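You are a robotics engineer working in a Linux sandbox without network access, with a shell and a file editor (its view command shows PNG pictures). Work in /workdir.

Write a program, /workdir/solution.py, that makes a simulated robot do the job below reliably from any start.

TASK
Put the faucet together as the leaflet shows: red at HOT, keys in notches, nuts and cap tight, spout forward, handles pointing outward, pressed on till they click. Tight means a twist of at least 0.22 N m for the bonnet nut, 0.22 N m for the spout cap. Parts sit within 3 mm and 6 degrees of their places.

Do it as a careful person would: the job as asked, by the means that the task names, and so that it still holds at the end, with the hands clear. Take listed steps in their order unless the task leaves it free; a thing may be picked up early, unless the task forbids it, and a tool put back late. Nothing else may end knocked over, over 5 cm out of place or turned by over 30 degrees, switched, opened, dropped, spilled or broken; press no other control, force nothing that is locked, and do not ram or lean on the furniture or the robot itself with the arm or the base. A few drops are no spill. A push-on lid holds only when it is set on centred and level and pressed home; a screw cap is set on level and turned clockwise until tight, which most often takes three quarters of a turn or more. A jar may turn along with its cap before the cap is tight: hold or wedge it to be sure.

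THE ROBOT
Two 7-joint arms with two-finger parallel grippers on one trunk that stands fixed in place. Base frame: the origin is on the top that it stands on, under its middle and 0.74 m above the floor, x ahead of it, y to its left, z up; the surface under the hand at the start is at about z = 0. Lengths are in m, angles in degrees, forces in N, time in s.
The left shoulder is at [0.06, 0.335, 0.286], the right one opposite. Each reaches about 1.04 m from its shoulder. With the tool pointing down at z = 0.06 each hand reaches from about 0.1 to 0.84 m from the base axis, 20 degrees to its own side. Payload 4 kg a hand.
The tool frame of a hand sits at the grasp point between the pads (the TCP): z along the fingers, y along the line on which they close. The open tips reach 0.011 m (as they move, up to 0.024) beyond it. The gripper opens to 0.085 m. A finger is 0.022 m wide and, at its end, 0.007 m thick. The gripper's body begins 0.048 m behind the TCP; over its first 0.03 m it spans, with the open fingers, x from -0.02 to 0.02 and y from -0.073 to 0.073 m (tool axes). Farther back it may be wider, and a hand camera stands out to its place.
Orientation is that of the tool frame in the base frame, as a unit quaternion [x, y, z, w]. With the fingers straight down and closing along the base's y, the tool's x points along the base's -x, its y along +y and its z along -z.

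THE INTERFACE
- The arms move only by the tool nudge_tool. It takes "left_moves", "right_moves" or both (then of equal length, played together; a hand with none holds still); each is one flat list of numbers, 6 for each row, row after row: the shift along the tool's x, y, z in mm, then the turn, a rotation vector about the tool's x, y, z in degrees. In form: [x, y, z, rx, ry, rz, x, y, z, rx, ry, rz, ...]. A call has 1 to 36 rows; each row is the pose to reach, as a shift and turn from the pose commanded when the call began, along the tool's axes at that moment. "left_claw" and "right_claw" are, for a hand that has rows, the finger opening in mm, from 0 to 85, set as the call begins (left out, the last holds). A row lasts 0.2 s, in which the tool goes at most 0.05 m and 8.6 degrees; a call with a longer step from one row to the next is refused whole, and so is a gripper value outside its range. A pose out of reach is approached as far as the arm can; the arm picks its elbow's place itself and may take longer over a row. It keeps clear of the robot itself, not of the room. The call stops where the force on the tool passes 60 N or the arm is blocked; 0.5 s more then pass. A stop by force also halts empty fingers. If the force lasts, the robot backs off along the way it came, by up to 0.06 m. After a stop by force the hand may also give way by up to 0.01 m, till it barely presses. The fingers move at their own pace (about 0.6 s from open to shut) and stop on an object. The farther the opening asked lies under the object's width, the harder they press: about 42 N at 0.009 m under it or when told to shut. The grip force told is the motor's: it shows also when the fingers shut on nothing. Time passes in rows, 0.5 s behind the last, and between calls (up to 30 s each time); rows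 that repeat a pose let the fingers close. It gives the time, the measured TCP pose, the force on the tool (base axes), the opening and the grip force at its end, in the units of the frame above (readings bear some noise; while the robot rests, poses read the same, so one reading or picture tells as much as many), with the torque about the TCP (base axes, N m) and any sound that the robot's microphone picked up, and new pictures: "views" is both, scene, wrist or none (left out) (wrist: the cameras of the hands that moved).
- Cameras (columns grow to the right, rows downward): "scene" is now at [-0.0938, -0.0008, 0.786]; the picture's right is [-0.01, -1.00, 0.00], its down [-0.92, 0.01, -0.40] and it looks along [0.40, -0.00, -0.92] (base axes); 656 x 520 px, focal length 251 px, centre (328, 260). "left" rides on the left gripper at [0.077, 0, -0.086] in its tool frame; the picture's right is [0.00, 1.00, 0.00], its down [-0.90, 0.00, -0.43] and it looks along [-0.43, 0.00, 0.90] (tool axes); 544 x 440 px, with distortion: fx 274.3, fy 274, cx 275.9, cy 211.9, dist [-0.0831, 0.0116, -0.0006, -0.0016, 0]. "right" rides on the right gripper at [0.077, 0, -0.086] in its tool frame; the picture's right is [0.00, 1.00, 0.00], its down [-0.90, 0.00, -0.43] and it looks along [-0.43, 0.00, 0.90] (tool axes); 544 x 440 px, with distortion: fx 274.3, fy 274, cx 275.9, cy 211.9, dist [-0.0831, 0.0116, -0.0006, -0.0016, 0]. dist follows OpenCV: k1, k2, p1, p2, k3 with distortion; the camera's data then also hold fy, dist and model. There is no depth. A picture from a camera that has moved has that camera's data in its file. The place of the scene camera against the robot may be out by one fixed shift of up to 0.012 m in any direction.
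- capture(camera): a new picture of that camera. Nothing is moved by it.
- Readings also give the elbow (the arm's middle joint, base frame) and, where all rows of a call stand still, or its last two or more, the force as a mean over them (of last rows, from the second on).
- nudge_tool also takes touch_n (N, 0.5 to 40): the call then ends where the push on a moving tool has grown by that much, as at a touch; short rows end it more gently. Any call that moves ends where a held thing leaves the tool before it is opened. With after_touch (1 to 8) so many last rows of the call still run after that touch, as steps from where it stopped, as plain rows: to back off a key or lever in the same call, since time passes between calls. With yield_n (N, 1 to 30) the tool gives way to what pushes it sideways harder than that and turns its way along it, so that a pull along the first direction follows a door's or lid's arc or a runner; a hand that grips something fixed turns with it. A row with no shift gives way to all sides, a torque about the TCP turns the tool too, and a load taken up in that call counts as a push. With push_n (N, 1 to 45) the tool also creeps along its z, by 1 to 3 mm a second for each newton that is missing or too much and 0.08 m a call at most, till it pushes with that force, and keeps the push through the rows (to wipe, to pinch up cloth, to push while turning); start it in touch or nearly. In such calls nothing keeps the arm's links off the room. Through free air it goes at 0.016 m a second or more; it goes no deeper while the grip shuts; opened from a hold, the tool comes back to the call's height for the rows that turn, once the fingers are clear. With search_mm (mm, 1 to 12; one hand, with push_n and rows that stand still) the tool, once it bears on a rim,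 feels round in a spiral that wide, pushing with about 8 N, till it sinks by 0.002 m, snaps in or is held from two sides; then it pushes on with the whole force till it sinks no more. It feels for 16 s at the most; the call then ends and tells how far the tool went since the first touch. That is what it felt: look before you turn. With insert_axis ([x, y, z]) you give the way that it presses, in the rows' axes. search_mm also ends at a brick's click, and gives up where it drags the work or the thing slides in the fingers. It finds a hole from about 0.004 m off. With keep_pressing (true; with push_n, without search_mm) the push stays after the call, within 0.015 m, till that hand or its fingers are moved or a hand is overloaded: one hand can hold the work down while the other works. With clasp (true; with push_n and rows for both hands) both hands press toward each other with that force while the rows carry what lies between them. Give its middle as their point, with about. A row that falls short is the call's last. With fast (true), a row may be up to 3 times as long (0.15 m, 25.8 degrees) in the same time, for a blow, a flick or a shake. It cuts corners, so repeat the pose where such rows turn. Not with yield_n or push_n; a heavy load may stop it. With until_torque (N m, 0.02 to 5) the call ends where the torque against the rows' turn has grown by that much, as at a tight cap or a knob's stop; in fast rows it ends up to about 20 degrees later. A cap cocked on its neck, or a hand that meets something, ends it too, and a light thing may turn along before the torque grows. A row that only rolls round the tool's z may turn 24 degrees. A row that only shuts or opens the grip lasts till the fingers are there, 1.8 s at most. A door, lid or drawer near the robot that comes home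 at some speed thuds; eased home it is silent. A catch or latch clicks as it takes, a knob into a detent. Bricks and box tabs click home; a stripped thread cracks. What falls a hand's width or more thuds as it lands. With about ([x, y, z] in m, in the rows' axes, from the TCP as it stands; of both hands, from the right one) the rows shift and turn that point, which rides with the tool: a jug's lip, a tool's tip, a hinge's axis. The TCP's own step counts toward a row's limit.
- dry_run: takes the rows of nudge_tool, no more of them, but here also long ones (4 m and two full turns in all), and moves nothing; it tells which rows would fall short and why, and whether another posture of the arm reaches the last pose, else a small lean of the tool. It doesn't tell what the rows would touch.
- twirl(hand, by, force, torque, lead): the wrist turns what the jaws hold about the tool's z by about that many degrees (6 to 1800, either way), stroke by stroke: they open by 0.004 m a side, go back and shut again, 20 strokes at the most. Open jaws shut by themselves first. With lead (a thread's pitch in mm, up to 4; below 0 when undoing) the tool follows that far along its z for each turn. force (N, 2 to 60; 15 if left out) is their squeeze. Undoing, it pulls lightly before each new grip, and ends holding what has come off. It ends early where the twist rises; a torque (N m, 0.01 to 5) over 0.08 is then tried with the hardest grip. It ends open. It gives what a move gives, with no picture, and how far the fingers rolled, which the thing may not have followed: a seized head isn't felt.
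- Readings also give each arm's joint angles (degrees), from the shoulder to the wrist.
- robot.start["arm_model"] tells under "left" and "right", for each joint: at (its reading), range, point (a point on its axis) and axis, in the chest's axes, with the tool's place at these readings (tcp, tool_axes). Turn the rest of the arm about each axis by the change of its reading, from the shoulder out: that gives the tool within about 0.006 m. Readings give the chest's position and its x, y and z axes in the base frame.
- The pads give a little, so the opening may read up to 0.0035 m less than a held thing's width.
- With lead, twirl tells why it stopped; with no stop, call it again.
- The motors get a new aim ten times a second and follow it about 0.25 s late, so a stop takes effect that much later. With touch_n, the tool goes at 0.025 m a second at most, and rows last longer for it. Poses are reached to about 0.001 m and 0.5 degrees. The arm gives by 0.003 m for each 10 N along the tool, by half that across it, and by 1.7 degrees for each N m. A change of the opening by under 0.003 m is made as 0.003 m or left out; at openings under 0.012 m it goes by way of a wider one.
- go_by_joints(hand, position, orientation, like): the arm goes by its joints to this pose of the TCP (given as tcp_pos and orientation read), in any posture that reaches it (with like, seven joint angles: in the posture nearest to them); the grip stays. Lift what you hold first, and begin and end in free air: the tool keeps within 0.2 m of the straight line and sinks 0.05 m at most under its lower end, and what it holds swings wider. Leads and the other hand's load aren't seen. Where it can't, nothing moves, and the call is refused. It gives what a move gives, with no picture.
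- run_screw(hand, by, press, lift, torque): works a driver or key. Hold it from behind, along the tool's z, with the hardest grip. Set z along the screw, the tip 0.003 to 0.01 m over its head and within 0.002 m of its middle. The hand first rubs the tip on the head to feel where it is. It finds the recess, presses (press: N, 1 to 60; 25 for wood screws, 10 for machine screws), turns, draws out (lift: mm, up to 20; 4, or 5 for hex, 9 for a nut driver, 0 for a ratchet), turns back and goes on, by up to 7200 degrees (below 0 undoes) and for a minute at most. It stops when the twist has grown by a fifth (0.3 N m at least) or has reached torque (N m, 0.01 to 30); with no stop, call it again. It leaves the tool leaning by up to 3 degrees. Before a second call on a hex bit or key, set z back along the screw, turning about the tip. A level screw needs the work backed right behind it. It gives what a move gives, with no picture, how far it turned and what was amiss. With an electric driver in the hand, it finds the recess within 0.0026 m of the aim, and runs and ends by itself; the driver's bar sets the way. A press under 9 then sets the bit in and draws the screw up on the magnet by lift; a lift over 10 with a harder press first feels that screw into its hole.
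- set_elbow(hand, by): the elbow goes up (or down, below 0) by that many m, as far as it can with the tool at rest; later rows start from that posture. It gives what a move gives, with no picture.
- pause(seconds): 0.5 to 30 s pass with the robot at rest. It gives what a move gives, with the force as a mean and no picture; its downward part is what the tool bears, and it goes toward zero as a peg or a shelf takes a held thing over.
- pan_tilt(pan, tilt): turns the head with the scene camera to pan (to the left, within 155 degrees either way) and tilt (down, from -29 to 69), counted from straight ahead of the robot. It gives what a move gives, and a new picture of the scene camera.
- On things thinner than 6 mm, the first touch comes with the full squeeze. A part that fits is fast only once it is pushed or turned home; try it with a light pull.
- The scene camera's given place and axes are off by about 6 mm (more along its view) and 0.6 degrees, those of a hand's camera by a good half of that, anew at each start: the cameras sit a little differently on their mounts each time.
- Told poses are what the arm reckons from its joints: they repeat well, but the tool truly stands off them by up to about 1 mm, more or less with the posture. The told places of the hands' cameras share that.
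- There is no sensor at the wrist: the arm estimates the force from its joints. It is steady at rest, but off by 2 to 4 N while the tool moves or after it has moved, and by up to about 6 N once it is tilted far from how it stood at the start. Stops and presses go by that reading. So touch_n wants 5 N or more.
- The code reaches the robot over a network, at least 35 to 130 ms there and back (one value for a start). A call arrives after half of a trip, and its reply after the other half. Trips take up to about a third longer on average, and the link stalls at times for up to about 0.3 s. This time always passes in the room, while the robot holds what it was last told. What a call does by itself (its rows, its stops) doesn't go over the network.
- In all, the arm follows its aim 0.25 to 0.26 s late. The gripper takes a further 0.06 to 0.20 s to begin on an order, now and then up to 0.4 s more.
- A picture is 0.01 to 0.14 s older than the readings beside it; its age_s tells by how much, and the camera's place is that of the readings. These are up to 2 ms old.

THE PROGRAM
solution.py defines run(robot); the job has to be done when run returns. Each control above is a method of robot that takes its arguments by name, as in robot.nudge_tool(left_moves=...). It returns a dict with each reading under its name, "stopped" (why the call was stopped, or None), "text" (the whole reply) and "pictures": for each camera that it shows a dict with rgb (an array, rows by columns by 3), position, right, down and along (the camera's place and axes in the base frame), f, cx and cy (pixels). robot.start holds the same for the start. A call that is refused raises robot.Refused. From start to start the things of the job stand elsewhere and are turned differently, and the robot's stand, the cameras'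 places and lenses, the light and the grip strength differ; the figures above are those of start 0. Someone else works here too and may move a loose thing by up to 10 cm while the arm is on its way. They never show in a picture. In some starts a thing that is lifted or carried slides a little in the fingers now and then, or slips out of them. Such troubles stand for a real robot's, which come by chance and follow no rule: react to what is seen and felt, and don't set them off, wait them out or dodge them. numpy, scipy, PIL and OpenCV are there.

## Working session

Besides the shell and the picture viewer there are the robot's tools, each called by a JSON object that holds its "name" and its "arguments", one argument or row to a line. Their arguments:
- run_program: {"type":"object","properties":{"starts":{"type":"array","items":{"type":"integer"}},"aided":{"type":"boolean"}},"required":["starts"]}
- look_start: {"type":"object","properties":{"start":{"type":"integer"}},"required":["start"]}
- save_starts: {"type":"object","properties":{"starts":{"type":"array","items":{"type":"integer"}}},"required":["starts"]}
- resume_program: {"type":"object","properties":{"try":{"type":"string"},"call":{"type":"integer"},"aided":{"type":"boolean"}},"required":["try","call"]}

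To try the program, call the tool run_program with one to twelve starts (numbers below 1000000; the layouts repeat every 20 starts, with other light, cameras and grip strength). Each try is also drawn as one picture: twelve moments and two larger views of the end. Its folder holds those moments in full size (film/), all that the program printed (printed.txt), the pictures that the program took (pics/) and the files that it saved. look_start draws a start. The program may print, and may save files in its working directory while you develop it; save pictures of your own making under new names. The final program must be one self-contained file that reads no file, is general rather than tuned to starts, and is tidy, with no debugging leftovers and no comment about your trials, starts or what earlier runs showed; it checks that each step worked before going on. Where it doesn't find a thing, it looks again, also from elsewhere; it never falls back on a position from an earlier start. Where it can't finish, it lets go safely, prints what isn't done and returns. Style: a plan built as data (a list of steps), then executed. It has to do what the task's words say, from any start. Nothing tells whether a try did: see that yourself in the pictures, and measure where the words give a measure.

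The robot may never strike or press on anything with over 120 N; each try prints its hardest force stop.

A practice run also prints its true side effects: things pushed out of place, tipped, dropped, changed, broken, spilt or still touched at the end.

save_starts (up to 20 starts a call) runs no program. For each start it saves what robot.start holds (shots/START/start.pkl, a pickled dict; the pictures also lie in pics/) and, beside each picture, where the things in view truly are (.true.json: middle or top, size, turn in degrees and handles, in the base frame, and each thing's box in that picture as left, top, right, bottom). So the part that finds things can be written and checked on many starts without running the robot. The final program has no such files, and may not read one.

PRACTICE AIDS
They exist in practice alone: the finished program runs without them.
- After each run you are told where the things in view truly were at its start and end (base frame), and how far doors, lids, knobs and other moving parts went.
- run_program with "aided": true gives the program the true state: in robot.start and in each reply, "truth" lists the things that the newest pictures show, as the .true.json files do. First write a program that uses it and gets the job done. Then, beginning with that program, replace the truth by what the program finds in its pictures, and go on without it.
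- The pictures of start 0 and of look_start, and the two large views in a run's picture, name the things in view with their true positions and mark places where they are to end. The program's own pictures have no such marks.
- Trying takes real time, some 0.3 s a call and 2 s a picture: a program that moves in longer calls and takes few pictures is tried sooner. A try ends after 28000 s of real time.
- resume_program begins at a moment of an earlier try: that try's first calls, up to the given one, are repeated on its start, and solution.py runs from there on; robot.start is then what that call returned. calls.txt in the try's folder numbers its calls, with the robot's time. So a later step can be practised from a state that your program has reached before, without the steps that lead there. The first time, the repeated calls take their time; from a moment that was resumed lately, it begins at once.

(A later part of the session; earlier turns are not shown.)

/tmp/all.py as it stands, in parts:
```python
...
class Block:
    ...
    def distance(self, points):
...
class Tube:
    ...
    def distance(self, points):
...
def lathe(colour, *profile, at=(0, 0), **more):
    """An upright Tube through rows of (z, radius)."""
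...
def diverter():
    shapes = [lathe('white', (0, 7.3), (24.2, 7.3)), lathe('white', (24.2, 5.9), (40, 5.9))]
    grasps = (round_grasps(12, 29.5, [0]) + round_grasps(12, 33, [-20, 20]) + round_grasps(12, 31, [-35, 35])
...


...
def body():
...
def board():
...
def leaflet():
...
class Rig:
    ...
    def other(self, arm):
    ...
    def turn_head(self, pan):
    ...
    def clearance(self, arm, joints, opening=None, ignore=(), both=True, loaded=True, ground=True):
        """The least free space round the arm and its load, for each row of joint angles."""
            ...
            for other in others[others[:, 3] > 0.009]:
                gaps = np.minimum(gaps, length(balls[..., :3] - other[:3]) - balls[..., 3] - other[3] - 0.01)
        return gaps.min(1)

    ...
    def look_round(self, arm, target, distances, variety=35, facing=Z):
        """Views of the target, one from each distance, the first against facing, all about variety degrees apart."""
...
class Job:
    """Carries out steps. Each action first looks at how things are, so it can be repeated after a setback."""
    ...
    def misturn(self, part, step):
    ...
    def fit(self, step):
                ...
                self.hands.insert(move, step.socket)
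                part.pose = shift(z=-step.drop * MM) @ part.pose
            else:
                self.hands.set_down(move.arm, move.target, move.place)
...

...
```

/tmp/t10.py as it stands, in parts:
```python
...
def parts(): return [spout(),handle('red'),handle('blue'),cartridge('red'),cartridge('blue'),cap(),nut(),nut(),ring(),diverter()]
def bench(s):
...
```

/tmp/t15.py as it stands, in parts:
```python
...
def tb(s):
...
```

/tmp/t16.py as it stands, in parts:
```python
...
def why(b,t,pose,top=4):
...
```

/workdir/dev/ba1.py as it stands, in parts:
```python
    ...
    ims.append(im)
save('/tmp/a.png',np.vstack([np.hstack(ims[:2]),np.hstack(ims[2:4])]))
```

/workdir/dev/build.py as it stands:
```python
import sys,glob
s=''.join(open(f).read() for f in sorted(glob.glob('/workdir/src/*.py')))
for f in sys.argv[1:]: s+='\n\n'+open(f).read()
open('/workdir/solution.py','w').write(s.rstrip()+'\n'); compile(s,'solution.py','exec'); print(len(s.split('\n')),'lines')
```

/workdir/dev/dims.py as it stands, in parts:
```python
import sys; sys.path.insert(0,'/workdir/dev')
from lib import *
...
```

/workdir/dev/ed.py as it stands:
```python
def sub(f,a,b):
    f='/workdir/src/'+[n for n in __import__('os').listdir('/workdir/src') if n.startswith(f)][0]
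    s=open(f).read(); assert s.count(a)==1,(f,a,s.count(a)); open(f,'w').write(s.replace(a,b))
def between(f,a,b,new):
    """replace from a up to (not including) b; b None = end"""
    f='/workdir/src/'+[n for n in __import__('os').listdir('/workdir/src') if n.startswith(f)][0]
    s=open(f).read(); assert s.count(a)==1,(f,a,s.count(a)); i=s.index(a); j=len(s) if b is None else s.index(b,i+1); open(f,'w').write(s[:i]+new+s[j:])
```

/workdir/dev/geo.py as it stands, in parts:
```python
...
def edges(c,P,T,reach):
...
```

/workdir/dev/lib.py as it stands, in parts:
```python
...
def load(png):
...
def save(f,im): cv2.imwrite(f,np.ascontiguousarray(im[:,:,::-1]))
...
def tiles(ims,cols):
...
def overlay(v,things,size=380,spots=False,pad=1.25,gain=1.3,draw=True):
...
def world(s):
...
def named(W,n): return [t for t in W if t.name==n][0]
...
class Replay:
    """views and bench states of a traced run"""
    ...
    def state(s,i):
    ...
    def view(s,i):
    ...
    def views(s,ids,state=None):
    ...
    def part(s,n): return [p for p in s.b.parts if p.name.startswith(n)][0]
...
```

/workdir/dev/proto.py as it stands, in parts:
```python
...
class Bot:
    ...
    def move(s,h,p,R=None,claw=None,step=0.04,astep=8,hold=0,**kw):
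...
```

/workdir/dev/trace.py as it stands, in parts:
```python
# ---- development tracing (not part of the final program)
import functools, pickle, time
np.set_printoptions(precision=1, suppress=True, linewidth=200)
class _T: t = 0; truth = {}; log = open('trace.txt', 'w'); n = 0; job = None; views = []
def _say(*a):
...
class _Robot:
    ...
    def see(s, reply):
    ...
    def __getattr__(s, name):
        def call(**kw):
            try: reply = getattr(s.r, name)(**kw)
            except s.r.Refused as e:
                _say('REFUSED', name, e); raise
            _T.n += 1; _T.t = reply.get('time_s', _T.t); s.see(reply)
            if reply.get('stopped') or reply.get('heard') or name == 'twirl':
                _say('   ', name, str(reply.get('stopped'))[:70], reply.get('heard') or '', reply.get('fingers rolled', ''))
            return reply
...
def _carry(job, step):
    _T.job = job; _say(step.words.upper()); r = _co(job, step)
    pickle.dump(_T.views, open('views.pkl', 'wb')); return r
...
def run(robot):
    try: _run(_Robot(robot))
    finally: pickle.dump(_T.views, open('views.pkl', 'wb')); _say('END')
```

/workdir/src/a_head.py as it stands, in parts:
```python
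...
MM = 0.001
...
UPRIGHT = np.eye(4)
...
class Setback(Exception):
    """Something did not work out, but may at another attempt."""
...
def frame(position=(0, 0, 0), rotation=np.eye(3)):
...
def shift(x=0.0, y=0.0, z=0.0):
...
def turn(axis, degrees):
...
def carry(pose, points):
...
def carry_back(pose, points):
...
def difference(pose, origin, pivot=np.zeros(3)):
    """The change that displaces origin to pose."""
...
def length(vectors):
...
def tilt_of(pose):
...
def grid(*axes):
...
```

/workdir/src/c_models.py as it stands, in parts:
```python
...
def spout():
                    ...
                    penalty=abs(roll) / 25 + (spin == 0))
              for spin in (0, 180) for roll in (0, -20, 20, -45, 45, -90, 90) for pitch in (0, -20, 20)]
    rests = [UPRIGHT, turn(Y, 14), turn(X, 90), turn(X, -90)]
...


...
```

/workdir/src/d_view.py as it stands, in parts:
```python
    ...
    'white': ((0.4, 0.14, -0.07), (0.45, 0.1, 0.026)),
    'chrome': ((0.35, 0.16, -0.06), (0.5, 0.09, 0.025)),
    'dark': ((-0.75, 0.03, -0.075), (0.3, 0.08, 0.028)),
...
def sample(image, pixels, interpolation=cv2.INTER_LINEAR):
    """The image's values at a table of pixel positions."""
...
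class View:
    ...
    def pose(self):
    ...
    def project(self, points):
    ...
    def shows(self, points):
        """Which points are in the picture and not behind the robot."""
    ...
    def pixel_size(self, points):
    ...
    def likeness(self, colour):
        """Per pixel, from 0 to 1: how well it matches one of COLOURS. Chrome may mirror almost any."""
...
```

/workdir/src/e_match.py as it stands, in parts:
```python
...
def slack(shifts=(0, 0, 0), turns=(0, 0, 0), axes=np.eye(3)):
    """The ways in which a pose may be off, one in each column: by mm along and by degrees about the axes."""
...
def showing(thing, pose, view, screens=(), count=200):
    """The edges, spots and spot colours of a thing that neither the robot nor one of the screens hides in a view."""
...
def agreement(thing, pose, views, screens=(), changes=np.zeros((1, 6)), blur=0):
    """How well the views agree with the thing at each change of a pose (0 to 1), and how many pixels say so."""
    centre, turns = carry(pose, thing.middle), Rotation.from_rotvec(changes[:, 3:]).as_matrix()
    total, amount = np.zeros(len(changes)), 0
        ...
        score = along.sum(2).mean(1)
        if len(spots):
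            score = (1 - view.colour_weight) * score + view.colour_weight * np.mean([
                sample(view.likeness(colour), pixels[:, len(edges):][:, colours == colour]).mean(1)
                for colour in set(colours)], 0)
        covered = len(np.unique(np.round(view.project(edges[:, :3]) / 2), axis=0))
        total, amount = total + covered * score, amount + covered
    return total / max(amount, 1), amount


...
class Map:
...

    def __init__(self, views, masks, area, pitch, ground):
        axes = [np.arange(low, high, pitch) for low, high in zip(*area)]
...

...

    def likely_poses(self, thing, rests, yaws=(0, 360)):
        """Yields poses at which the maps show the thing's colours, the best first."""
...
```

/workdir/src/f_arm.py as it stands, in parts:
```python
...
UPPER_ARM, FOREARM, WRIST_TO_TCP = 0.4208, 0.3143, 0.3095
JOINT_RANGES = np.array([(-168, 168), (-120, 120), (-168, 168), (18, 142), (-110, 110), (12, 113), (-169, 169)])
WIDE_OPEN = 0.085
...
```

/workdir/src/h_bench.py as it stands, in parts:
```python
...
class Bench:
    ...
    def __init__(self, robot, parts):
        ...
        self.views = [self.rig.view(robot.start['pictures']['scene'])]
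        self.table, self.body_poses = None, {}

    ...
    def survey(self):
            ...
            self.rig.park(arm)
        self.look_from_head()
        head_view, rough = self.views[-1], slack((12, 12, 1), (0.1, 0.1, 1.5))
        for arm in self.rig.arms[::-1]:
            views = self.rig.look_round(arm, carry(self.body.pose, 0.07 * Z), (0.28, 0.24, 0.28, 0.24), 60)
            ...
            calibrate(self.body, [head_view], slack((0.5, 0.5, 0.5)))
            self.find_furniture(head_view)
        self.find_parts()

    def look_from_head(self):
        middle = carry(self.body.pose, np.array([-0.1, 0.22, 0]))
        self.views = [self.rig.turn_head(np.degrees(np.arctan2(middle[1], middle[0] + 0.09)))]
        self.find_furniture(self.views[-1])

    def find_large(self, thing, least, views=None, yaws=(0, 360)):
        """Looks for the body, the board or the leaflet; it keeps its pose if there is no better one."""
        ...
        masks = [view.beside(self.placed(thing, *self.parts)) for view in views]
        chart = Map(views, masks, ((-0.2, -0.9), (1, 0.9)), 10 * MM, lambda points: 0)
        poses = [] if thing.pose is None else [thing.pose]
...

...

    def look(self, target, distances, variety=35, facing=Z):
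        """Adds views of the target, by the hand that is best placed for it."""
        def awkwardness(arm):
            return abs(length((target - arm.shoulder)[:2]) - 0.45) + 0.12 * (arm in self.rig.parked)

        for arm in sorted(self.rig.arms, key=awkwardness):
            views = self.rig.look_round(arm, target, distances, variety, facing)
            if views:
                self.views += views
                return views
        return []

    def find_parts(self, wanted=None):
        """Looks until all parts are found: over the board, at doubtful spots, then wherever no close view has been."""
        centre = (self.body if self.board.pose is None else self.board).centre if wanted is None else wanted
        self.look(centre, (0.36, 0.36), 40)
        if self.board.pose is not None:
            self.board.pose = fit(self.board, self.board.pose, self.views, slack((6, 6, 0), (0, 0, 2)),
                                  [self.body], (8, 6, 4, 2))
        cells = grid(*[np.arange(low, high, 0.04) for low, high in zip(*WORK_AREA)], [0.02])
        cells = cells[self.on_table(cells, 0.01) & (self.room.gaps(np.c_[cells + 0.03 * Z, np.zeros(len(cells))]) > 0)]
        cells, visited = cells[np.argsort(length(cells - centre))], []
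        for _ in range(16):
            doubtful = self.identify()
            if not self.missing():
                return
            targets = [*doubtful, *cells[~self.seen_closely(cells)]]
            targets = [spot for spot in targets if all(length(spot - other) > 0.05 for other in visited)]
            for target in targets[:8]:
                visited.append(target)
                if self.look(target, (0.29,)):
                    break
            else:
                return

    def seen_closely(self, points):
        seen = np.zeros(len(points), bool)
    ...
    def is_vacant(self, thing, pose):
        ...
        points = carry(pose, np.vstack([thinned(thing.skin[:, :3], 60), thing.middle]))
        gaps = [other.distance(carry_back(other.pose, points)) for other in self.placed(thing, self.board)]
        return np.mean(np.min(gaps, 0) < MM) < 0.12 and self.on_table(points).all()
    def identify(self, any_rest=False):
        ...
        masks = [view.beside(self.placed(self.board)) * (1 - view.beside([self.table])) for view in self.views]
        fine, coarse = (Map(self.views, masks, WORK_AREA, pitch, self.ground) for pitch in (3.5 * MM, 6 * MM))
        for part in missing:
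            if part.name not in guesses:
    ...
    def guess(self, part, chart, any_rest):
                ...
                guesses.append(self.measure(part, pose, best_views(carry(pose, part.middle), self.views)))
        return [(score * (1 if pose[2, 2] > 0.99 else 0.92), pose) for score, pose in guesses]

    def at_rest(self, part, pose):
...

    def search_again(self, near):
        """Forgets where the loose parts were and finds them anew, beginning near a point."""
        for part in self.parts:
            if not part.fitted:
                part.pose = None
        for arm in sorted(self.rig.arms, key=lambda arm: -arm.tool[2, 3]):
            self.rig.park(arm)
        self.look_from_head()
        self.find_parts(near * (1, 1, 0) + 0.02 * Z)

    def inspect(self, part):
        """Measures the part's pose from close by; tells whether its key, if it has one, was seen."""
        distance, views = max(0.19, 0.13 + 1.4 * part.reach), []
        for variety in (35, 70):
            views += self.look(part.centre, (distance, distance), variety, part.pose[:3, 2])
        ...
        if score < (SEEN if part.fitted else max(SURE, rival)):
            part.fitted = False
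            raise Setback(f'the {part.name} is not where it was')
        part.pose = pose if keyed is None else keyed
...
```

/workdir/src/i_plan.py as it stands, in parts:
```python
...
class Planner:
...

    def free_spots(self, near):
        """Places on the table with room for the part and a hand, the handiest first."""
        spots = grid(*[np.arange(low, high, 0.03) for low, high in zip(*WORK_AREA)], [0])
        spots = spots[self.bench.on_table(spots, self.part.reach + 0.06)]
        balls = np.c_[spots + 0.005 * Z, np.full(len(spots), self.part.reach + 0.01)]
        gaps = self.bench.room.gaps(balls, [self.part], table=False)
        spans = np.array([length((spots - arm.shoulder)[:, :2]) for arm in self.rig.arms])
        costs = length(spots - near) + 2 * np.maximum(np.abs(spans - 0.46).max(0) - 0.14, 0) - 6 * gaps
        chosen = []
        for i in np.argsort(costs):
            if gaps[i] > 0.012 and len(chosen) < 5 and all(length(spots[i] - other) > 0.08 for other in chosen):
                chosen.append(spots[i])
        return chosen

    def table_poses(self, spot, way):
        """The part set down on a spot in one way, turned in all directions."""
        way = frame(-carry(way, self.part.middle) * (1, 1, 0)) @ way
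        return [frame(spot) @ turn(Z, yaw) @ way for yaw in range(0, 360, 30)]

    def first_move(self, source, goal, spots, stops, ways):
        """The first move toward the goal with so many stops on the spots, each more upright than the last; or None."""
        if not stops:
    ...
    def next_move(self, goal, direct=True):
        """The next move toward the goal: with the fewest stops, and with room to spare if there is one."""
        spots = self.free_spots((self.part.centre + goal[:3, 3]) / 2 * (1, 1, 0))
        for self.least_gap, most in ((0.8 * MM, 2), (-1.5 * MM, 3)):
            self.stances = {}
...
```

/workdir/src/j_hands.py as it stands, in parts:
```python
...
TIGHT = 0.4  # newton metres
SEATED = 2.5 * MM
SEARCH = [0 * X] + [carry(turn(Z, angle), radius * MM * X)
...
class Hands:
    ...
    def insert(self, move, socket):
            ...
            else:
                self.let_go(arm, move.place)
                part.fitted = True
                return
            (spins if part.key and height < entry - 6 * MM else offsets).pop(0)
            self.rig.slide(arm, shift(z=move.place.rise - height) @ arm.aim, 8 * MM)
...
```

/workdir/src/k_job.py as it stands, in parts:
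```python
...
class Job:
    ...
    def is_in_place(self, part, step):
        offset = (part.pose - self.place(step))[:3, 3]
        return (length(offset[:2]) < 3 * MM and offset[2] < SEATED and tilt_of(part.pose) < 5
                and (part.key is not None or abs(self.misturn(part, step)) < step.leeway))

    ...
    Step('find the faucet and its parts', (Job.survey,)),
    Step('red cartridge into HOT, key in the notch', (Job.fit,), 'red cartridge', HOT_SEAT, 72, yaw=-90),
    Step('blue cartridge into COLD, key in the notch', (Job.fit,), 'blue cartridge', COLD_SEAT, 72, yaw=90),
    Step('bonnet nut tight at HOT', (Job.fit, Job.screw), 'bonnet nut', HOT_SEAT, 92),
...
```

```bash
cd /workdir && head -3 runs/014_start10/trace.txt; rm -f /tmp/a.png; python3 - <<'E'
import sys; sys.path.insert(0,'dev')
from lib import *
R=Replay('014_start10'); V=R.views(list(range(0,11)),11)
d=R.part('div'); print(d.pose[:3,3]*1000,tilt_of(d.pose)); fp=d.pose
d.pose=frame([.176,-.115,0]); ims=[]
vs=[v for v in V if v.shows(d.centre)]
for v in vs:
    p=polish(d,d.pose,[v],slack((3,3,0)),R.b.screens(d)); print(V.index(v),round(v.pixel_size(d.centre)*1000,2),agreement(d,p,[v],R.b.screens(d)))
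    ims.append(overlay(v,[d],200,pad=3,draw=False))
d.pose=fp
for v in best_views(d.centre,V): ims.append(overlay(v,[d],200,pad=3))
for i,j in ((60,64),(85,87),(111,113)):
    for v in R.views([i,i+1],j):
        if d.pose is not None: ims.append(overlay(v,[d],200,pad=3))
save('/tmp/a.png',tiles(ims,7))
E
```

```text
   0.0 #0 FIND THE FAUCET AND ITS PARTS
  59.5 #25   found; missing [] 11 views
  59.5 #25 RED CARTRIDGE INTO HOT, KEY IN THE NOTCH
[ 177.57 -114.12    0.  ] 0.0
0 2.41 (array([0.]), 0)
3 1.39 (array([0.61]), 74)
4 1.54 (array([0.32]), 50)
5 1.44 (array([0.53]), 51)
6 1.47 (array([0.54]), 61)
7 1.26 (array([0.6]), 89)
8 1.5 (array([0.57]), 56)
9 1.7 (array([0.54]), 54)
10 1.81 (array([0.52]), 56)
```

View /tmp/a.png

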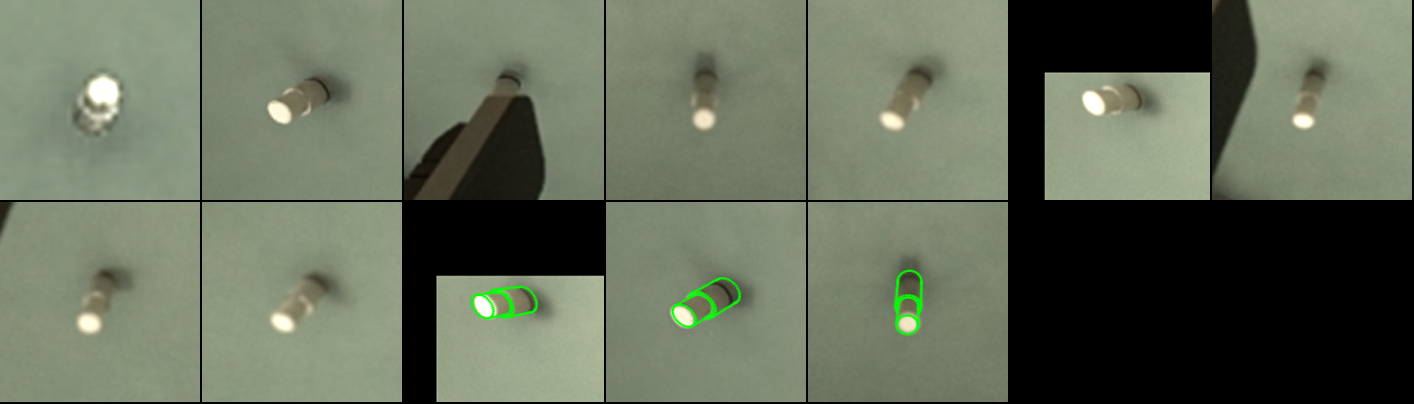

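```bash
cd /workdir && rm -f /tmp/a.png; python3 - <<'E'
import sys; sys.path.insert(0,'dev')
from lib import *
R=Replay('014_start10'); d=R.part('div'); ims=[]; W=world(10)
for i in (60,85,111):
    for v in R.views([i,i+1],i):
        ims.append(overlay(v,[d,R.b.leaflet],200,pad=5))
    print((difference(R.b.leaflet.pose,named(W,'leaflet').pose)*[1e3,1e3,1e3,57,57,57]).round(), d.pose[:3,3].round(3))
R.state(11); print((difference(R.b.leaflet.pose,named(W,'leaflet').pose)*[1e3,1e3,1e3,57,57,57]).round())
save('/tmp/a.png',tiles(ims,6))
R=Replay('014_start6'); a=R.state(35); rig=R.rig; n=[p for p in R.b.parts if p.fitted and 'nut' in p.name][-1]
print(a.name,a.joints.round(),rig.other(a).joints.round(),R.b.room.walls)
n=min([p for p in R.b.parts if 'nut' in p.name],key=lambda p:p.pose[1,3])
arm,g,st=Planner(R.b,n).hold([g for g in n.grasps if g.final]); print(arm.name,st.backed_off.round(),st.cost)
print(rig.clearance(arm,np.array([arm.joints,st.backed_off]))*1000, rig.clearance(arm,np.array([arm.joints,st.backed_off]),both=False)*1000)
print(rig.clearance(arm,np.linspace(arm.joints,st.backed_off,12))*1000)
E
grep -E "inspect spout cap|cap" runs/013_start2/trace.txt runs/014_start11/trace.txt | cut -c1-160
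```

```text
[11.  1.  0. -0. -0. -0.] [0.5  0.23 0.  ]
[11.  1.  0. -0. -0. -0.] [0.5  0.03 0.  ]
[11.  1.  0. -0.  0. -0.] [0.5  0.24 0.  ]
[11.  1.  0. -0.  0. -0.]
left [-73.  41.  -2.  69. -14.  75. -70.] [  1. -12.  -2.  45.   0. 110.  -8.] [array([ 0.71, -0.71, -0.  ,  0.54]), array([0.71, 0.71, 0.  , 0.74])]
left [-82.  40.   0.  74.  -0.  66. -82.] 1.6883117843117976
[16.02 -2.15] [34.99 19.53]
[16.02 15.18 14.42 13.43 11.48  9.58  7.68  5.79  3.87  1.92 -0.08 -2.15]
runs/013_start2/trace.txt: 727.8 #250   inspect spout cap v72 v73 0.72 at [210.6 201.6  10. ] tilt 0  err[ 1.6 -0.4  1. ] tilt 0/0
runs/013_start2/trace.txt: 768.6 #271   inspect spout cap v77 v78 0.76 at [ 399.7 -110.7  136.6] tilt 0  err[ 0.7 -0.6  2.6] tilt 0/0
runs/013_start2/trace.txt: 801.8 #291   inspect spout cap v82 v83 0.73 at [ 399.8 -110.   134.4] tilt 0  err[-0.3  0.   0.4] tilt 0/0
runs/014_start11/trace.txt: 764.1 #225   inspect spout cap v57 v58 0.73 at [241.8 165.8   8.7] tilt 0  err[-0.2 -0.2 -0.3] tilt 0/0
runs/014_start11/trace.txt: 809.4 #246   inspect spout cap v61 v62 0.75 at [ 400.  -159.9  134.9] tilt 0  err[0.1 0.1 0.9] tilt 0/0
```

View /tmp/a.png

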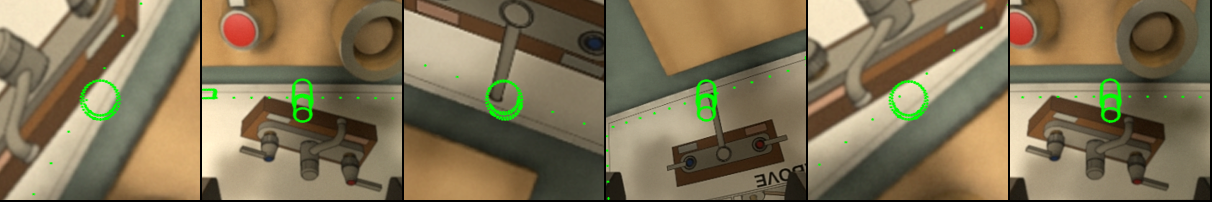

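```bash
cd /workdir && python3 - <<'E'
import sys; sys.path.insert(0,'dev')
from lib import *
rows={}
for d,ids,st in (('014_start10',range(3,11),11),('013_start5',(44,45,46),46),('013_start2',(43,44,45),45),('014_start11',range(3,11),12),('014_start6',range(3,11),13)):
    R=Replay(d); V=R.views(list(ids),st); t=R.part('div'); o=[]
    for v in V:
        e,sp,c=showing(t,t.pose,v,R.b.screens(t))
        if len(sp)>5 and v.pixel_size(t.centre)<.0016: o.append(sample(v.tones,v.project(sp)[None])[0])
    if o: o=np.vstack(o); print(d,len(o),np.percentile(o,(10,50,90),axis=0).T.round(2).tolist())
R=Replay('013_start5'); v=R.view(47); t=v.arm.load; e,sp,c=showing(t,v.arm.tool@v.arm.grip,v); print(np.percentile(sample(v.tones,v.project(sp)[None])[0],(10,50,90),axis=0).T.round(2).tolist())
E
```

```text
014_start10 1193 [[-0.5, -0.06, 0.64], [0.06, 0.11, 0.21], [-0.08, -0.04, -0.02]]
013_start5 431 [[-0.06, 0.43, 0.66], [0.09, 0.13, 0.32], [-0.06, -0.05, -0.02]]
013_start2 405 [[-0.12, 0.48, 0.66], [0.1, 0.11, 0.35], [-0.07, -0.07, -0.04]]
014_start11 559 [[-0.31, 0.32, 0.72], [0.08, 0.12, 0.17], [-0.08, -0.07, -0.04]]
014_start6 272 [[-0.22, 0.46, 0.61], [0.08, 0.12, 0.34], [-0.08, -0.07, -0.03]]
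[[-0.64, -0.53, 0.0], [0.09, 0.14, 0.28], [-0.08, -0.06, -0.03]]
```

```bash
cd /workdir && python3 - <<'E'
import sys; sys.path.insert(0,'/workdir/dev')
from ed import *
sub('d',"    'chrome': ((0.35,","    'pale': ((0.15, 0.14, -0.06), (0.55, 0.09, 0.024)),\n    'chrome': ((0.35,")
sub('c',"[lathe('white', (0, 7.3), (24.2, 7.3)), lathe('white', (24.2, 5.9), (40, 5.9))]","[lathe('pale', (0, 7.3), (24.2, 7.3)), lathe('pale', (24.2, 5.9), (40, 5.9))]")
between('e',"        if len(spots):\n","        covered = len(np.unique(np.round(view.project(edges[:, :3]) / 2)",'''        if len(spots):
            weight, hues = view.colour_weight, np.mean([
                sample(view.likeness(colour), pixels[:, len(edges):][:, colours == colour]).mean(1)
                for colour in set(colours)], 0)
            either, both = (1 - weight) * score + weight * hues, np.maximum(score, 0) ** (1 - weight) * hues ** weight
            score = either if blur else both
''')
sub('e','''    """How well the views agree with the thing at each change of a pose (0 to 1), and how many pixels say so."""''','''    """How well the views agree with the thing at each change of a pose (0 to 1), and how many pixels say so.
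    In blurred views, edges or colours may each give a lead; in sharp ones, both have to agree."""''')
between('e',"    def __init__(self, views, masks, area, pitch, ground):","    def likely_poses(",'''    def __init__(self, things, views, masks, area, pitch, ground):
        axes = [np.arange(low, high, pitch) for low, high in zip(*area)]
        self.views, self.masks, self.pitch, self.shape = views, masks, pitch, (len(axes[0]), len(axes[1]))
        self.cells = grid(*axes, [0])
        self.cells[:, 2] = ground(self.cells)
        self.colours, self.layers = {shape.colour for thing in things for shape in thing.shapes}, {}

    def layer(self, level):
        """The map of each colour at one height."""
        if level not in self.layers:
            points, totals, trusts = self.cells + level * 2 * self.pitch * Z, dict.fromkeys(self.colours, 0), 0.1
            for view, mask in zip(self.views, self.masks):
                pixels = view.project(points).reshape(*self.shape, 2).astype(np.float32)
                sharpness = (view.shows(points) * (4 * MM / view.pixel_size(points)) ** 2).reshape(self.shape)
                trust = sample(mask, pixels) * sharpness.astype(np.float32)
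                trusts += trust
                for colour in totals:
                    totals[colour] += trust * sample(view.likeness(colour), pixels)
            self.layers[level] = {colour: np.pad(total / trusts, 60) for colour, total in totals.items()}
        return self.layers[level]

    def mean_over(self, points, colour):
        """For each cell: the colour's mean likeness at the points, counted from that cell."""
        places = np.round(points / self.pitch * (1, 1, 0.5) + (60, 60, 0)).astype(int)
        rows, columns = self.shape
        return sum(self.layer(k)[colour][i:i + rows, j:j + columns] for i, j, k in places) / len(places)

''')
sub('h',"chart = Map(views, masks,","chart = Map([thing], views, masks,")
sub('h',"        fine, coarse = (Map(self.views, masks, WORK_AREA, pitch, self.ground) for pitch in (3.5 * MM, 6 * MM))\n","        fine, coarse = (Map(missing, self.views, masks, WORK_AREA, pitch * MM, self.ground) for pitch in (3.5, 6))\n")
sub('h',"gaps = [other.distance(carry_back(other.pose, points)) for other in self.placed(thing, self.board)]","gaps = [other.distance(carry_back(other.pose, points)) - other.berth for other in self.placed(thing, self.board)]")
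between('h',"    def look(self, target","    def seen_closely(",'''    def look(self, target, distances, variety=35, facing=Z):
        """Views of the target, by the hand that is best placed for it."""
        def awkwardness(arm):
            return abs(length((target - arm.shoulder)[:2]) - 0.45) + 0.12 * (arm in self.rig.parked)

        for arm in sorted(self.rig.arms, key=awkwardness):
            views = self.rig.look_round(arm, target, distances, variety, facing)
            if views:
                return views
        return []

    def find_parts(self, centre):
        """Looks until all parts are found: at doubtful spots, then wherever no close view has been, from a centre out."""
        cells = grid(*[np.arange(low, high, 0.04) for low, high in zip(*WORK_AREA)], [0.02])
        cells = cells[self.on_table(cells, 0.01) & (self.room.gaps(np.c_[cells + 0.03 * Z, np.zeros(len(cells))]) > 0)]
        cells, visited = cells[np.argsort(length(cells - centre))], []
        for _ in range(14):
            doubtful = self.identify()
            if not self.missing():
                break
            targets = [*doubtful, *cells[~self.seen_closely(cells)]]
            targets = [spot for spot in targets if all(length(spot - other) > 0.05 for other in visited)]
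            for target in targets[:8]:
                visited.append(target)
                views = self.look(target, (0.29,))
                self.views += views
                if views:
                    break
            else:
                break
        del self.views[1:]

''')
sub('h','''            self.find_furniture(head_view)
        self.find_parts()
''','''            self.find_furniture(head_view)
        centre = (self.body if self.board.pose is None else self.board).centre
        self.views += self.look(centre, (0.36, 0.36), 40)
        for thing in (self.board, self.leaflet):
            if thing.pose is not None:
                pose = polish(thing, thing.pose, self.views[1:], slack((8, 8, 0), (0, 0, 1)), [self.body])
                thing.pose = fit(thing, pose, self.views, slack((6, 6, 0), (0, 0, 2)), [self.body], (6, 4, 2))
        self.find_parts(centre)
''')
sub('h',"        self.views = [self.rig.turn_head(np.degrees(np.arctan2(middle[1], middle[0] + 0.09)))]\n        self.find_furniture(self.views[-1])\n","        self.views = [self.rig.turn_head(np.degrees(np.arctan2(middle[1], middle[0] + 0.09)))]\n")
sub('h',"        self.look_from_head()\n        head_view, rough","        self.look_from_head()\n        self.find_furniture(self.views[-1])\n        head_view, rough")
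between('h',"    def search_again(","    def inspect(",'''    def search_again(self, near):
        """Takes a new look round, beginning near a point, and finds the loose parts that are not where they were."""
        self.look_from_head()
        near = near * (1, 1, 0) + 0.02 * Z
        self.views += self.look(near, (0.33, 0.33), 40)
        for part in self.parts:
            if part.pose is not None and not part.fitted:
                views, screens = best_views(part.centre, self.views, 2), self.screens(part)
                score, amount = agreement(part, polish(part, part.pose, views, slack((2, 2, 0)), screens), views, screens)
                if amount > 25 and score[0] < 0.25:
                    part.pose = None
        self.find_parts(near)

''')
sub('h','''            part.fitted = False
            raise Setback(f'the {part.name} is not where it was')''','''            self.mistakes.append((part.name, part.centre))
            part.pose, part.fitted = None, False
            raise Setback(f'the {part.name} is not where it was')''')
sub('h',"self.table, self.body_poses = None, {}","self.table, self.body_poses, self.mistakes = None, {}, []")
sub('h',"        return [(score * (1 if pose[2, 2] > 0.99 else 0.92), pose) for score, pose in guesses]\n",'''        return [(score * self.credence(part, pose), pose) for score, pose in guesses]

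    def credence(self, part, pose):
        """Less than 1 for an unusual pose, and for one at which a close look has not shown the part."""
        doubts = sum(name == part.name and length(carry(pose, part.middle) - spot) < 0.01 for name, spot in self.mistakes)
        return (1 if pose[2, 2] > 0.99 else 0.92) * 0.88 ** doubts
''')
sub('g',"length(balls[..., :3] - other[:3]) - balls[..., 3] - other[3] - 0.01)","length(balls[..., :3] - other[:3]) - balls[..., 3] - min(other[3], 0.058))")
sub('j',"SEATED = 2.5 * MM","SEATED = 4 * MM  # how much too high a seated part may seem to be")
sub('j',"                self.let_go(arm, move.place)\n                part.fitted = True\n                return\n","                self.let_go(arm, move.place)\n                return\n")
sub('k',"                part.pose = shift(z=-step.drop * MM) @ part.pose\n","                part.pose, part.fitted = shift(z=-step.drop * MM) @ move.target, True\n")
E
cat > /tmp/t20.py <<'E'
import sys; sys.path.insert(0,'/workdir/dev')
from lib import *
class Fake:
    def __init__(s,n): s.start=pickle.load(open(f'/workdir/shots/{n%20}/start.pkl','rb'))
for s in map(int,sys.argv[1:]):
    b=Job(Fake(s)).bench; W=world(s); ok=b.find_large(b.body,0.5); o=f'{s} {ok}'
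    if ok:
        b.find_furniture(b.views[0])
        for t in (b.body,b.board,b.leaflet):
            o+=' -' if t.pose is None else f' {agreement(t,t.pose,b.views)[0][0]:.2f} {length(t.centre-named(W,t.name).centre)*1000:.0f}'
    print(o,end=' | ')
E
(python3 /tmp/t20.py 0 1 2 3 4 5 6 7 8 9 & python3 /tmp/t20.py 10 11 12 13 14 15 16 17 18 19; wait)
```

```text
10 True 0.72 8 0.59 13 0.69 5 | 11 True 0.70 9 0.57 8 0.71 12 | 12 True 0.67 13 0.62 9 0.74 12 | 13 True 0.71 12 0.55 23 0.77 23 | 14 True 0.73 4 0.62 7 0.69 5 | 15 True 0.70 10 0.61 37 0.71 8 | 16 True 0.71 2 0.54 5 0.71 6 | 17 True 0.67 5 0.61 36 0.73 8 | 18 True 0.70 13 0.77 11 0.72 17 | 19 True 0.72 10 0.63 12 0.70 10 | 0 True 0.69 10 0.75 14 0.71 15 | 1 True 0.72 7 0.79 2 0.63 10 | 2 True 0.71 5 0.62 7 0.72 10 | 3 True 0.69 12 0.69 9 0.59 6 | 4 True 0.66 6 0.54 4 0.74 6 | 5 True 0.69 21 0.64 16 0.68 24 | 6 True 0.72 9 0.60 15 0.75 21 | 7 True 0.70 14 0.65 28 0.53 42 | 8 True 0.68 13 0.65 13 0.63 7 | 9 True 0.70 5 0.62 2 0.65 2 | 
```

```bash
cd /workdir && python3 - <<'E'
import sys; sys.path.insert(0,'/workdir/dev')
from ed import *
sub('k','''        return (length(offset[:2]) < 3 * MM and offset[2] < SEATED and tilt_of(part.pose) < 5
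                and (part.key is not None or abs(self.misturn(part, step)) < step.leeway))''','''        return (length(offset[:2]) < 4 * MM and offset[2] < SEATED and tilt_of(part.pose) < 6
                and abs(self.misturn(part, step)) < step.leeway)''')
sub('k',"HOT_SEAT, 72, yaw=-90)","HOT_SEAT, 72, -90, 12)")
sub('k',"COLD_SEAT, 72, yaw=90)","COLD_SEAT, 72, 90, 12)")
E
rm -f /tmp/a.png; cat > /tmp/t21.py <<'E'
import sys; sys.path.insert(0,'/tmp')
from t16 import *
b=tb(1); t=b.parts[0]; print(t.pose.round(2), t.centre, b.room.walls, b.body.pose[:3,3])
why(b,t,t.pose,4)
P=Planner(b,t); goal=b.body.pose@shift(0,0,.08)@turn(Z,180); sp=P.free_spots((t.centre+goal[:3,3])/2*(1,1,0)); print(sp)
for way in t.set_downs: print(round(tilt_of(way)),[len(P.moves(t.pose,P.table_poses(s,way))) for s in sp])
im=cv2.imread('/workdir/shots/1/pics/000_scene.png')[100:400,100:520]; cv2.imwrite('/tmp/a.png',cv2.resize(im,None,fx=2,fy=2,interpolation=cv2.INTER_CUBIC))
E
python3 /tmp/t21.py
```

```text
[[-1.    0.   -0.02  0.4 ]
 [-0.02 -0.    1.    0.32]
 [ 0.    1.    0.    0.02]
 [ 0.    0.    0.    1.  ]] [0.31 0.36 0.02] [array([1. , 0. , 0. , 0.7]), array([0.  , 1.  , 0.  , 0.48])] [ 0.4  -0.21 -0.  ]Traceback (most recent call last):
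  File "/tmp/t21.py", line 4, in <module>
    why(b,t,t.pose,4)
    ~~~^^^^^^^^^^^^^^
  File "/tmp/t16.py", line 12, in why
    R.append((round(gp[k]*1000,1),arm.name[0],len(js),g.pitch,round(g.width*1000),round(np.degrees(np.arccos(-tool[2,2]))),who,(carry_back(tool,balls[k,:3])*1000).round().tolist(),bool(P.stance(arm,g,pose))))
                                                      ^^^^^^^
AttributeError: 'Grasp' object has no attribute 'pitch'
```

View /tmp/a.png

```text
The path /tmp/a.png does not exist. Please provide a valid path.
```

```bash
cd /workdir && sed -i 's/g.pitch,/round(g.penalty,1),/' /tmp/t16.py && python3 /tmp/t21.py | tail -n +5
```

```text
  ok 0 ik 18 of 48
    -155.6 l 5 3.6 19 45 [] [-0.0, -0.0, -310.0] False
    -155.6 l 5 2.6 19 45 [] [0.0, 0.0, -310.0] False
    -177.6 l 5 3.6 19 60 [] [-0.0, -0.0, -310.0] False
    -177.6 l 5 2.6 19 60 [] [0.0, 0.0, -310.0] False
[array([ 0.23, -0.51,  0.  ]), array([ 0.32, -0.54,  0.  ]), array([ 0.14, -0.54,  0.  ]), array([ 0.41, -0.54,  0.  ]), array([ 0.2, -0.6,  0. ])]
14 [0, 0, 0, 0, 0]
90 [0, 0, 0, 0, 0]
90 [0, 0, 0, 0, 0]
```

```bash
cd /workdir && cat > /tmp/t21.py <<'E'
import sys; sys.path.insert(0,'/tmp')
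from t16 import *
b=tb(1); t=b.parts[0]
for g in t.grasps:
    tool=t.pose@g.tool
    if tool[2,2]<-.9:
        print(tool[:3,3],tool[:3,2],[a.posture(tool,tw,False).round() for a in b.rig.arms[:1] for tw in (0,25)])
print([m['range'] for m in [pickle.load(open('shots/1/start.pkl','rb'))['arm_model']['left']]])
E
python3 /tmp/t21.py
```

```text
[0.33 0.36 0.04] [ 0.39 -0.18 -0.9 ] [array([  30.,   39.,    0.,  159., -145.,   39., -156.]), array([  14.,   42.,   25.,  159., -127.,   49., -171.])]
[0.33 0.36 0.04] [ 0.09 -0.04 -0.99] [array([  9.,  28.,   0., 143., -42.,   5.,  76.]), array([-10.,  31.,  25., 143., -76.,  16., 111.])]
[0.33 0.36 0.04] [ 0.39 -0.18 -0.9 ] [array([  30.,   39.,    0.,  159., -145.,   39.,   24.]), array([  14.,   42.,   25.,  159., -127.,   49.,    9.])]
[0.33 0.36 0.04] [ 0.09 -0.04 -0.99] [array([   9.,   28.,    0.,  143.,  -42.,    5., -104.]), array([-10.,  31.,  25., 143., -76.,  16., -69.])]
[[[-175.0, 175.0], [-126.0, 126.0], [-175.0, 175.0], [2.0, 145.0], [-175.0, 175.0], [-117.0, 117.0], [-175.0, 175.0]]]
```

```bash
cd /workdir && python3 - <<'E'
import sys; sys.path.insert(0,'/workdir/dev')
from ed import *
sub('c',"for roll in (0, -20, 20, -45, 45, -90, 90) for pitch in (0, -20, 20)]","for roll in (0, -20, 20, -45, 45, -90, 90) for pitch in range(-40, 41, 20)]")
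sub('f',"(18, 142)","(18, 143)")
between('i',"    def free_spots(","    def first_move(",'''    def free_spots(self, near):
        """Places on the table with room for the part and a hand, the handiest first."""
        spots, radius = grid(*[np.arange(low, high, 0.03) for low, high in zip(*WORK_AREA)], [0]), min(self.part.reach, 0.05)
        spots = spots[self.bench.on_table(spots, radius + 0.06)]
        gaps = self.bench.room.gaps(np.c_[spots + 0.005 * Z, np.full(len(spots), radius + 0.01)], [self.part], False)
        spans = np.array([length((spots - arm.shoulder)[:, :2]) for arm in self.rig.arms])
        costs = length(spots - near) + 2 * np.maximum(np.abs(spans - 0.46).max(0) - 0.14, 0) - 6 * gaps
        chosen = []
        for i in np.argsort(costs):
            if gaps[i] > 0.012 and len(chosen) < 7 and all(length(spots[i] - other) > 0.08 for other in chosen):
                chosen.append(spots[i])
        return chosen

    def table_poses(self, spot, way):
        """The part set down on a spot in one way, turned in all directions that there is room for."""
        way = frame(-carry(way, self.part.middle) * (1, 1, 0)) @ way
        poses = np.array([frame(spot) @ turn(Z, yaw) @ way for yaw in range(0, 360, 30)])
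        balls = placed(poses, load_balls(self.part, UPRIGHT))
        return poses[self.bench.room.gaps(balls, [self.part], table=False).min(1) > 0.012]

''')
E
sed -i "s/^ONLY=.*/ONLY=[(0,'blue '),(1,'spout'),(1,'blue '),(3,'blue '),(9,'red c'),(14,'beari'),(14,'blue '),(10,'beari'),(13,'beari'),(4,'beari'),(8,'beari'),(7,'spout'),(18,'spout'),(3,'spout'),(0,'spout')]/" /tmp/t15.py
(python3 /tmp/t15.py 1 0 10 13 7 & python3 /tmp/t15.py 3 9 14 4 8 18; wait)
```

```text
3 blu R6>90 L5>90 R8>0 R3 | div R4 | spo L3 | spo R3 | blu R4 | 21
1 blu R4 | div R4 | spo L9>90 R10>14 L3 | spo R3 | blu R10 | 32
9 red L5>90 L8>0 L3 | div L4 | 13
0 blu R3 | div R6 | spo R4 | spo R3 | blu R5>28 L5 | 6
14 blu R4 | div L4 | bea FAIL| blu R4 | 5
10 div L4 | bea R5 | 4
4 div L4 | bea L5 | 3
13 div L4 | bea L5 | 2
8 div L4 | bea R7 | 2
7 div R4 | spo L4 | spo R3 | 3
18 div R4 | spo L4 | spo R3 | 3
```

```bash
cd /workdir && python3 - <<'E'
import sys; sys.path.insert(0,'/workdir/dev')
from ed import *
sub('i',"        spots = self.free_spots((self.part.centre + goal[:3, 3]) / 2 * (1, 1, 0))\n","        here = self.part.centre * (1, 1, 0)\n        spots = self.free_spots((here + goal[:3, 3] * (1, 1, 0)) / 2) + [here]\n")
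E
cat > /tmp/t21.py <<'E'
import sys; sys.path.insert(0,'/tmp')
from t16 import *
b=tb(14); t=b.parts[8]; print(t.centre,tilt_of(t.pose),t.pose[:3,2],named(world(14),'bearing ring').true, carry_back(b.board.pose,t.centre)); why(b,t,t.pose,4)
E
python3 /tmp/t21.py; ls /tmp/poses*; python3 /tmp/t15.py 3
```

```text
[0.13 0.12 0.  ] 0.0 [0. 0. 1.] {'name': 'bearing ring', 'centre': [0.131, 0.125, 0.011], 'size': [0.042, 0.042, 0.008], 'yaw': -81.0, 'tilt': 20, 'foot_top_z': [-0.001, 0.023]} [-0.15 -0.01  0.  ]
  ok 0 ik 92 of 144
    -3.5 r 5 1.6 44 15 ['board'] [-8.0, 26.0, 19.0] False
    -3.5 r 5 1.6 44 15 ['board'] [8.0, -26.0, 19.0] False
    -3.8 r 5 1.6 44 15 ['board'] [-3.0, -26.0, 19.0] False
    -3.8 r 5 1.6 44 15 ['board'] [2.0, 26.0, 19.0] False
/tmp/poses0.pkl
/tmp/poses13.pkl
/tmp/poses21.pkl
/tmp/poses23.pkl
/tmp/poses24.pkl
/tmp/poses26.pkl
/tmp/poses27.pkl
/tmp/poses28.pkl
/tmp/poses29.pkl
/tmp/poses30.pkl
/tmp/poses32.pkl
/tmp/poses36.pkl
/tmp/poses38.pkl
3 blu R6>90 L5>90 R8>0 R3 | div R4 | spo L3 | spo R3 | blu R4 | 20
```

```bash
cd /workdir && python3 - <<'E'
s=open('dev/trace.py').read()
s=s.replace("_T.job = job; _say(step.words.upper());","_T.job = job; _say(step.words.upper(), f'[wall {time.time() - _T.w0:.0f} cpu {time.process_time():.0f} rss {resource.getrusage(0).ru_maxrss // 1024}]');")
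s=s.replace("import functools, pickle, time","import functools, pickle, resource, time").replace("class _T: t = 0;","class _T: w0 = time.time(); spent = {}; t = 0;")
s=s.replace("            try: reply = getattr(s.r, name)(**kw)","            w, t = time.time(), _T.t\n            try: reply = getattr(s.r, name)(**kw)")
s=s.replace("s.see(reply)\n            if reply","s.see(reply)\n            _T.spent[name] = _T.spent.get(name, 0) + np.array([1, time.time() - w, _T.t - t])\n            if reply")
s=s.replace("_say('END')","_say('END', f'wall {time.time() - _T.w0:.0f} cpu {time.process_time():.0f}', {k: v.round().tolist() for k, v in _T.spent.items()})")
open('dev/trace.py','w').write(s)
E
python3 dev/build.py dev/trace.py; (for i in $(seq 1 40); do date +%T; ps -eo pcpu,rss,cmd --sort=-pcpu | head -6 | cut -c1-120; free -m | sed -n 2p; sleep 60; done > /tmp/mon.txt 2>&1 &)
```

```text
1843 lines
```

{"name": "run_program", "arguments": {
  "starts": [0,1],
  "aided": true
}}

```text
start 0: the program ran to its end; ended at 559 s after 93 calls; force stops 0; side effects: none; picture: runs/015_start0/film.png
truly, at the start (base frame, m): red cartridge middle [0.168, -0.235, 0.031], turned -60.0 degrees; blue cartridge middle [0.193, 0.121, 0.04], turned -6.0 degrees; bearing ring middle [0.17, -0.031, 0.013], turned 165.0 degrees; spout middle [0.261, 0.301, 0.032], turned 79.0 degrees; bonnet nut middle [0.377, 0.074, 0.021], turned -170.0 degrees; hot handle middle [0.366, 0.14, 0.026], turned 0.0 degrees; bonnet nut middle [0.323, 0.065, 0.021], turned 90.0 degrees; cold handle middle [0.1, 0.167, 0.013], turned -92.0 degrees; spout cap middle [0.262, 0.047, 0.026], turned -21.0 degrees; leaflet middle [0.544, 0.08, 0.133], turned -90.0 degrees; faucet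 body middle [0.35, -0.26, 0.071], turned -90.0 degrees; faucet parts board middle [0.285, 0.1, 0.031], turned -90.0 degrees
truly, at the end (base frame, m): red cartridge middle [0.351, -0.161, 0.103], turned -91.0 degrees; blue cartridge middle [0.193, 0.121, 0.04], turned -6.0 degrees; bearing ring middle [0.17, -0.031, 0.013], turned 165.0 degrees; spout middle [0.261, 0.301, 0.032], turned 79.0 degrees; bonnet nut middle [0.377, 0.074, 0.021], turned -170.0 degrees; hot handle middle [0.366, 0.14, 0.026], turned 0.0 degrees; bonnet nut middle [0.323, 0.065, 0.021], turned 90.0 degrees; cold handle middle [0.1, 0.167, 0.013], turned -92.0 degrees; spout cap middle [0.262, 0.047, 0.026], turned -21.0 degrees; faucet body middle [0.35, -0.26, 0.071], turned -90.0 degrees; leaflet middle [0.544, 0.08, 0.133], turned -90.0 degrees; faucet parts board middle [0.285, 0.1, 0.031], turned -90.0 degrees
blue cartridge into COLD, key in the notch: no place to park the left arm
blue cartridge into COLD, key in the notch: no place to park the left arm
blue cartridge into COLD, key in the notch: no place to park the left arm
blue cartridge into COLD, key in the notch: no place to park the left arm
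blue cartridge into COLD, key in the notch: no place to park the left arm
blue cartridge into COLD, key in the notch: no place to park the left arm
blue cartridge into COLD, key in the notch: no place to park the left arm
hands clear: no place to park the left arm
hands clear: no place to park the left arm
hands clear: no place to park the left arm
hands clear: no place to park the left arm
hands clear: no place to park the left arm
hands clear: no place to park the left arm
hands clear: no place to park the left arm
Not done: blue cartridge into COLD, key in the notch; bonnet nut tight at HOT; bonnet nut tight at COLD; diverter into the post; bearing ring over the post; spout over the post; spout cap tight; spout forward; red handle clicked on at HOT, outward; blue handle clicked on at COLD, outward

start 1: the program ran to its end; ended at 1551 s after 526 calls; force stops 0; side effects: none; picture: runs/015_start1/film.png
truly, at the start (base frame, m): red cartridge middle [0.095, 0.091, 0.031], turned 138.0 degrees; blue cartridge middle [0.365, 0.044, 0.04], turned -34.0 degrees; diverter valve middle [0.29, -0.069, 0.02], turned 49.0 degrees; bearing ring middle [0.138, -0.067, 0.004], turned -114.0 degrees; spout middle [0.315, 0.365, 0.016], turned 180.0 degrees; bonnet nut middle [0.421, 0.05, 0.021], turned -148.0 degrees; hot handle middle [0.416, 0.19, 0.026], turned 0.0 degrees; bonnet nut middle [0.373, 0.115, 0.021], turned 90.0 degrees; cold handle middle [0.248, 0.227, 0.026], turned -176.0 degrees; spout cap middle [0.297, 0.115, 0.026], turned 90.0 degrees; faucet body middle [0.4, -0.21, 0.071], turned -90.0 degrees; leaflet middle [0.599, 0.156, 0.133], turned -91.0 degrees; faucet parts board middle [0.335, 0.15, 0.031], turned -90.0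 degrees
truly, at the end (base frame, m): red cartridge middle [0.399, -0.111, 0.103], turned -91.0 degrees; bearing ring middle [0.4, -0.21, 0.076], turned 0.0 degrees; spout middle [0.312, -0.208, 0.13], turned -92.0 degrees; bonnet nut middle [0.4, -0.108, 0.1], turned -159.0 degrees; hot handle middle [0.399, -0.082, 0.13], turned -90.0 degrees; bonnet nut middle [0.4, -0.311, 0.1], turned 19.0 degrees; cold handle middle [0.4, -0.338, 0.13], turned 90.0 degrees; spout cap middle [0.4, -0.21, 0.147], turned -37.0 degrees
spout over the post: the spout does not stay in its place
The faucet is put together.
```

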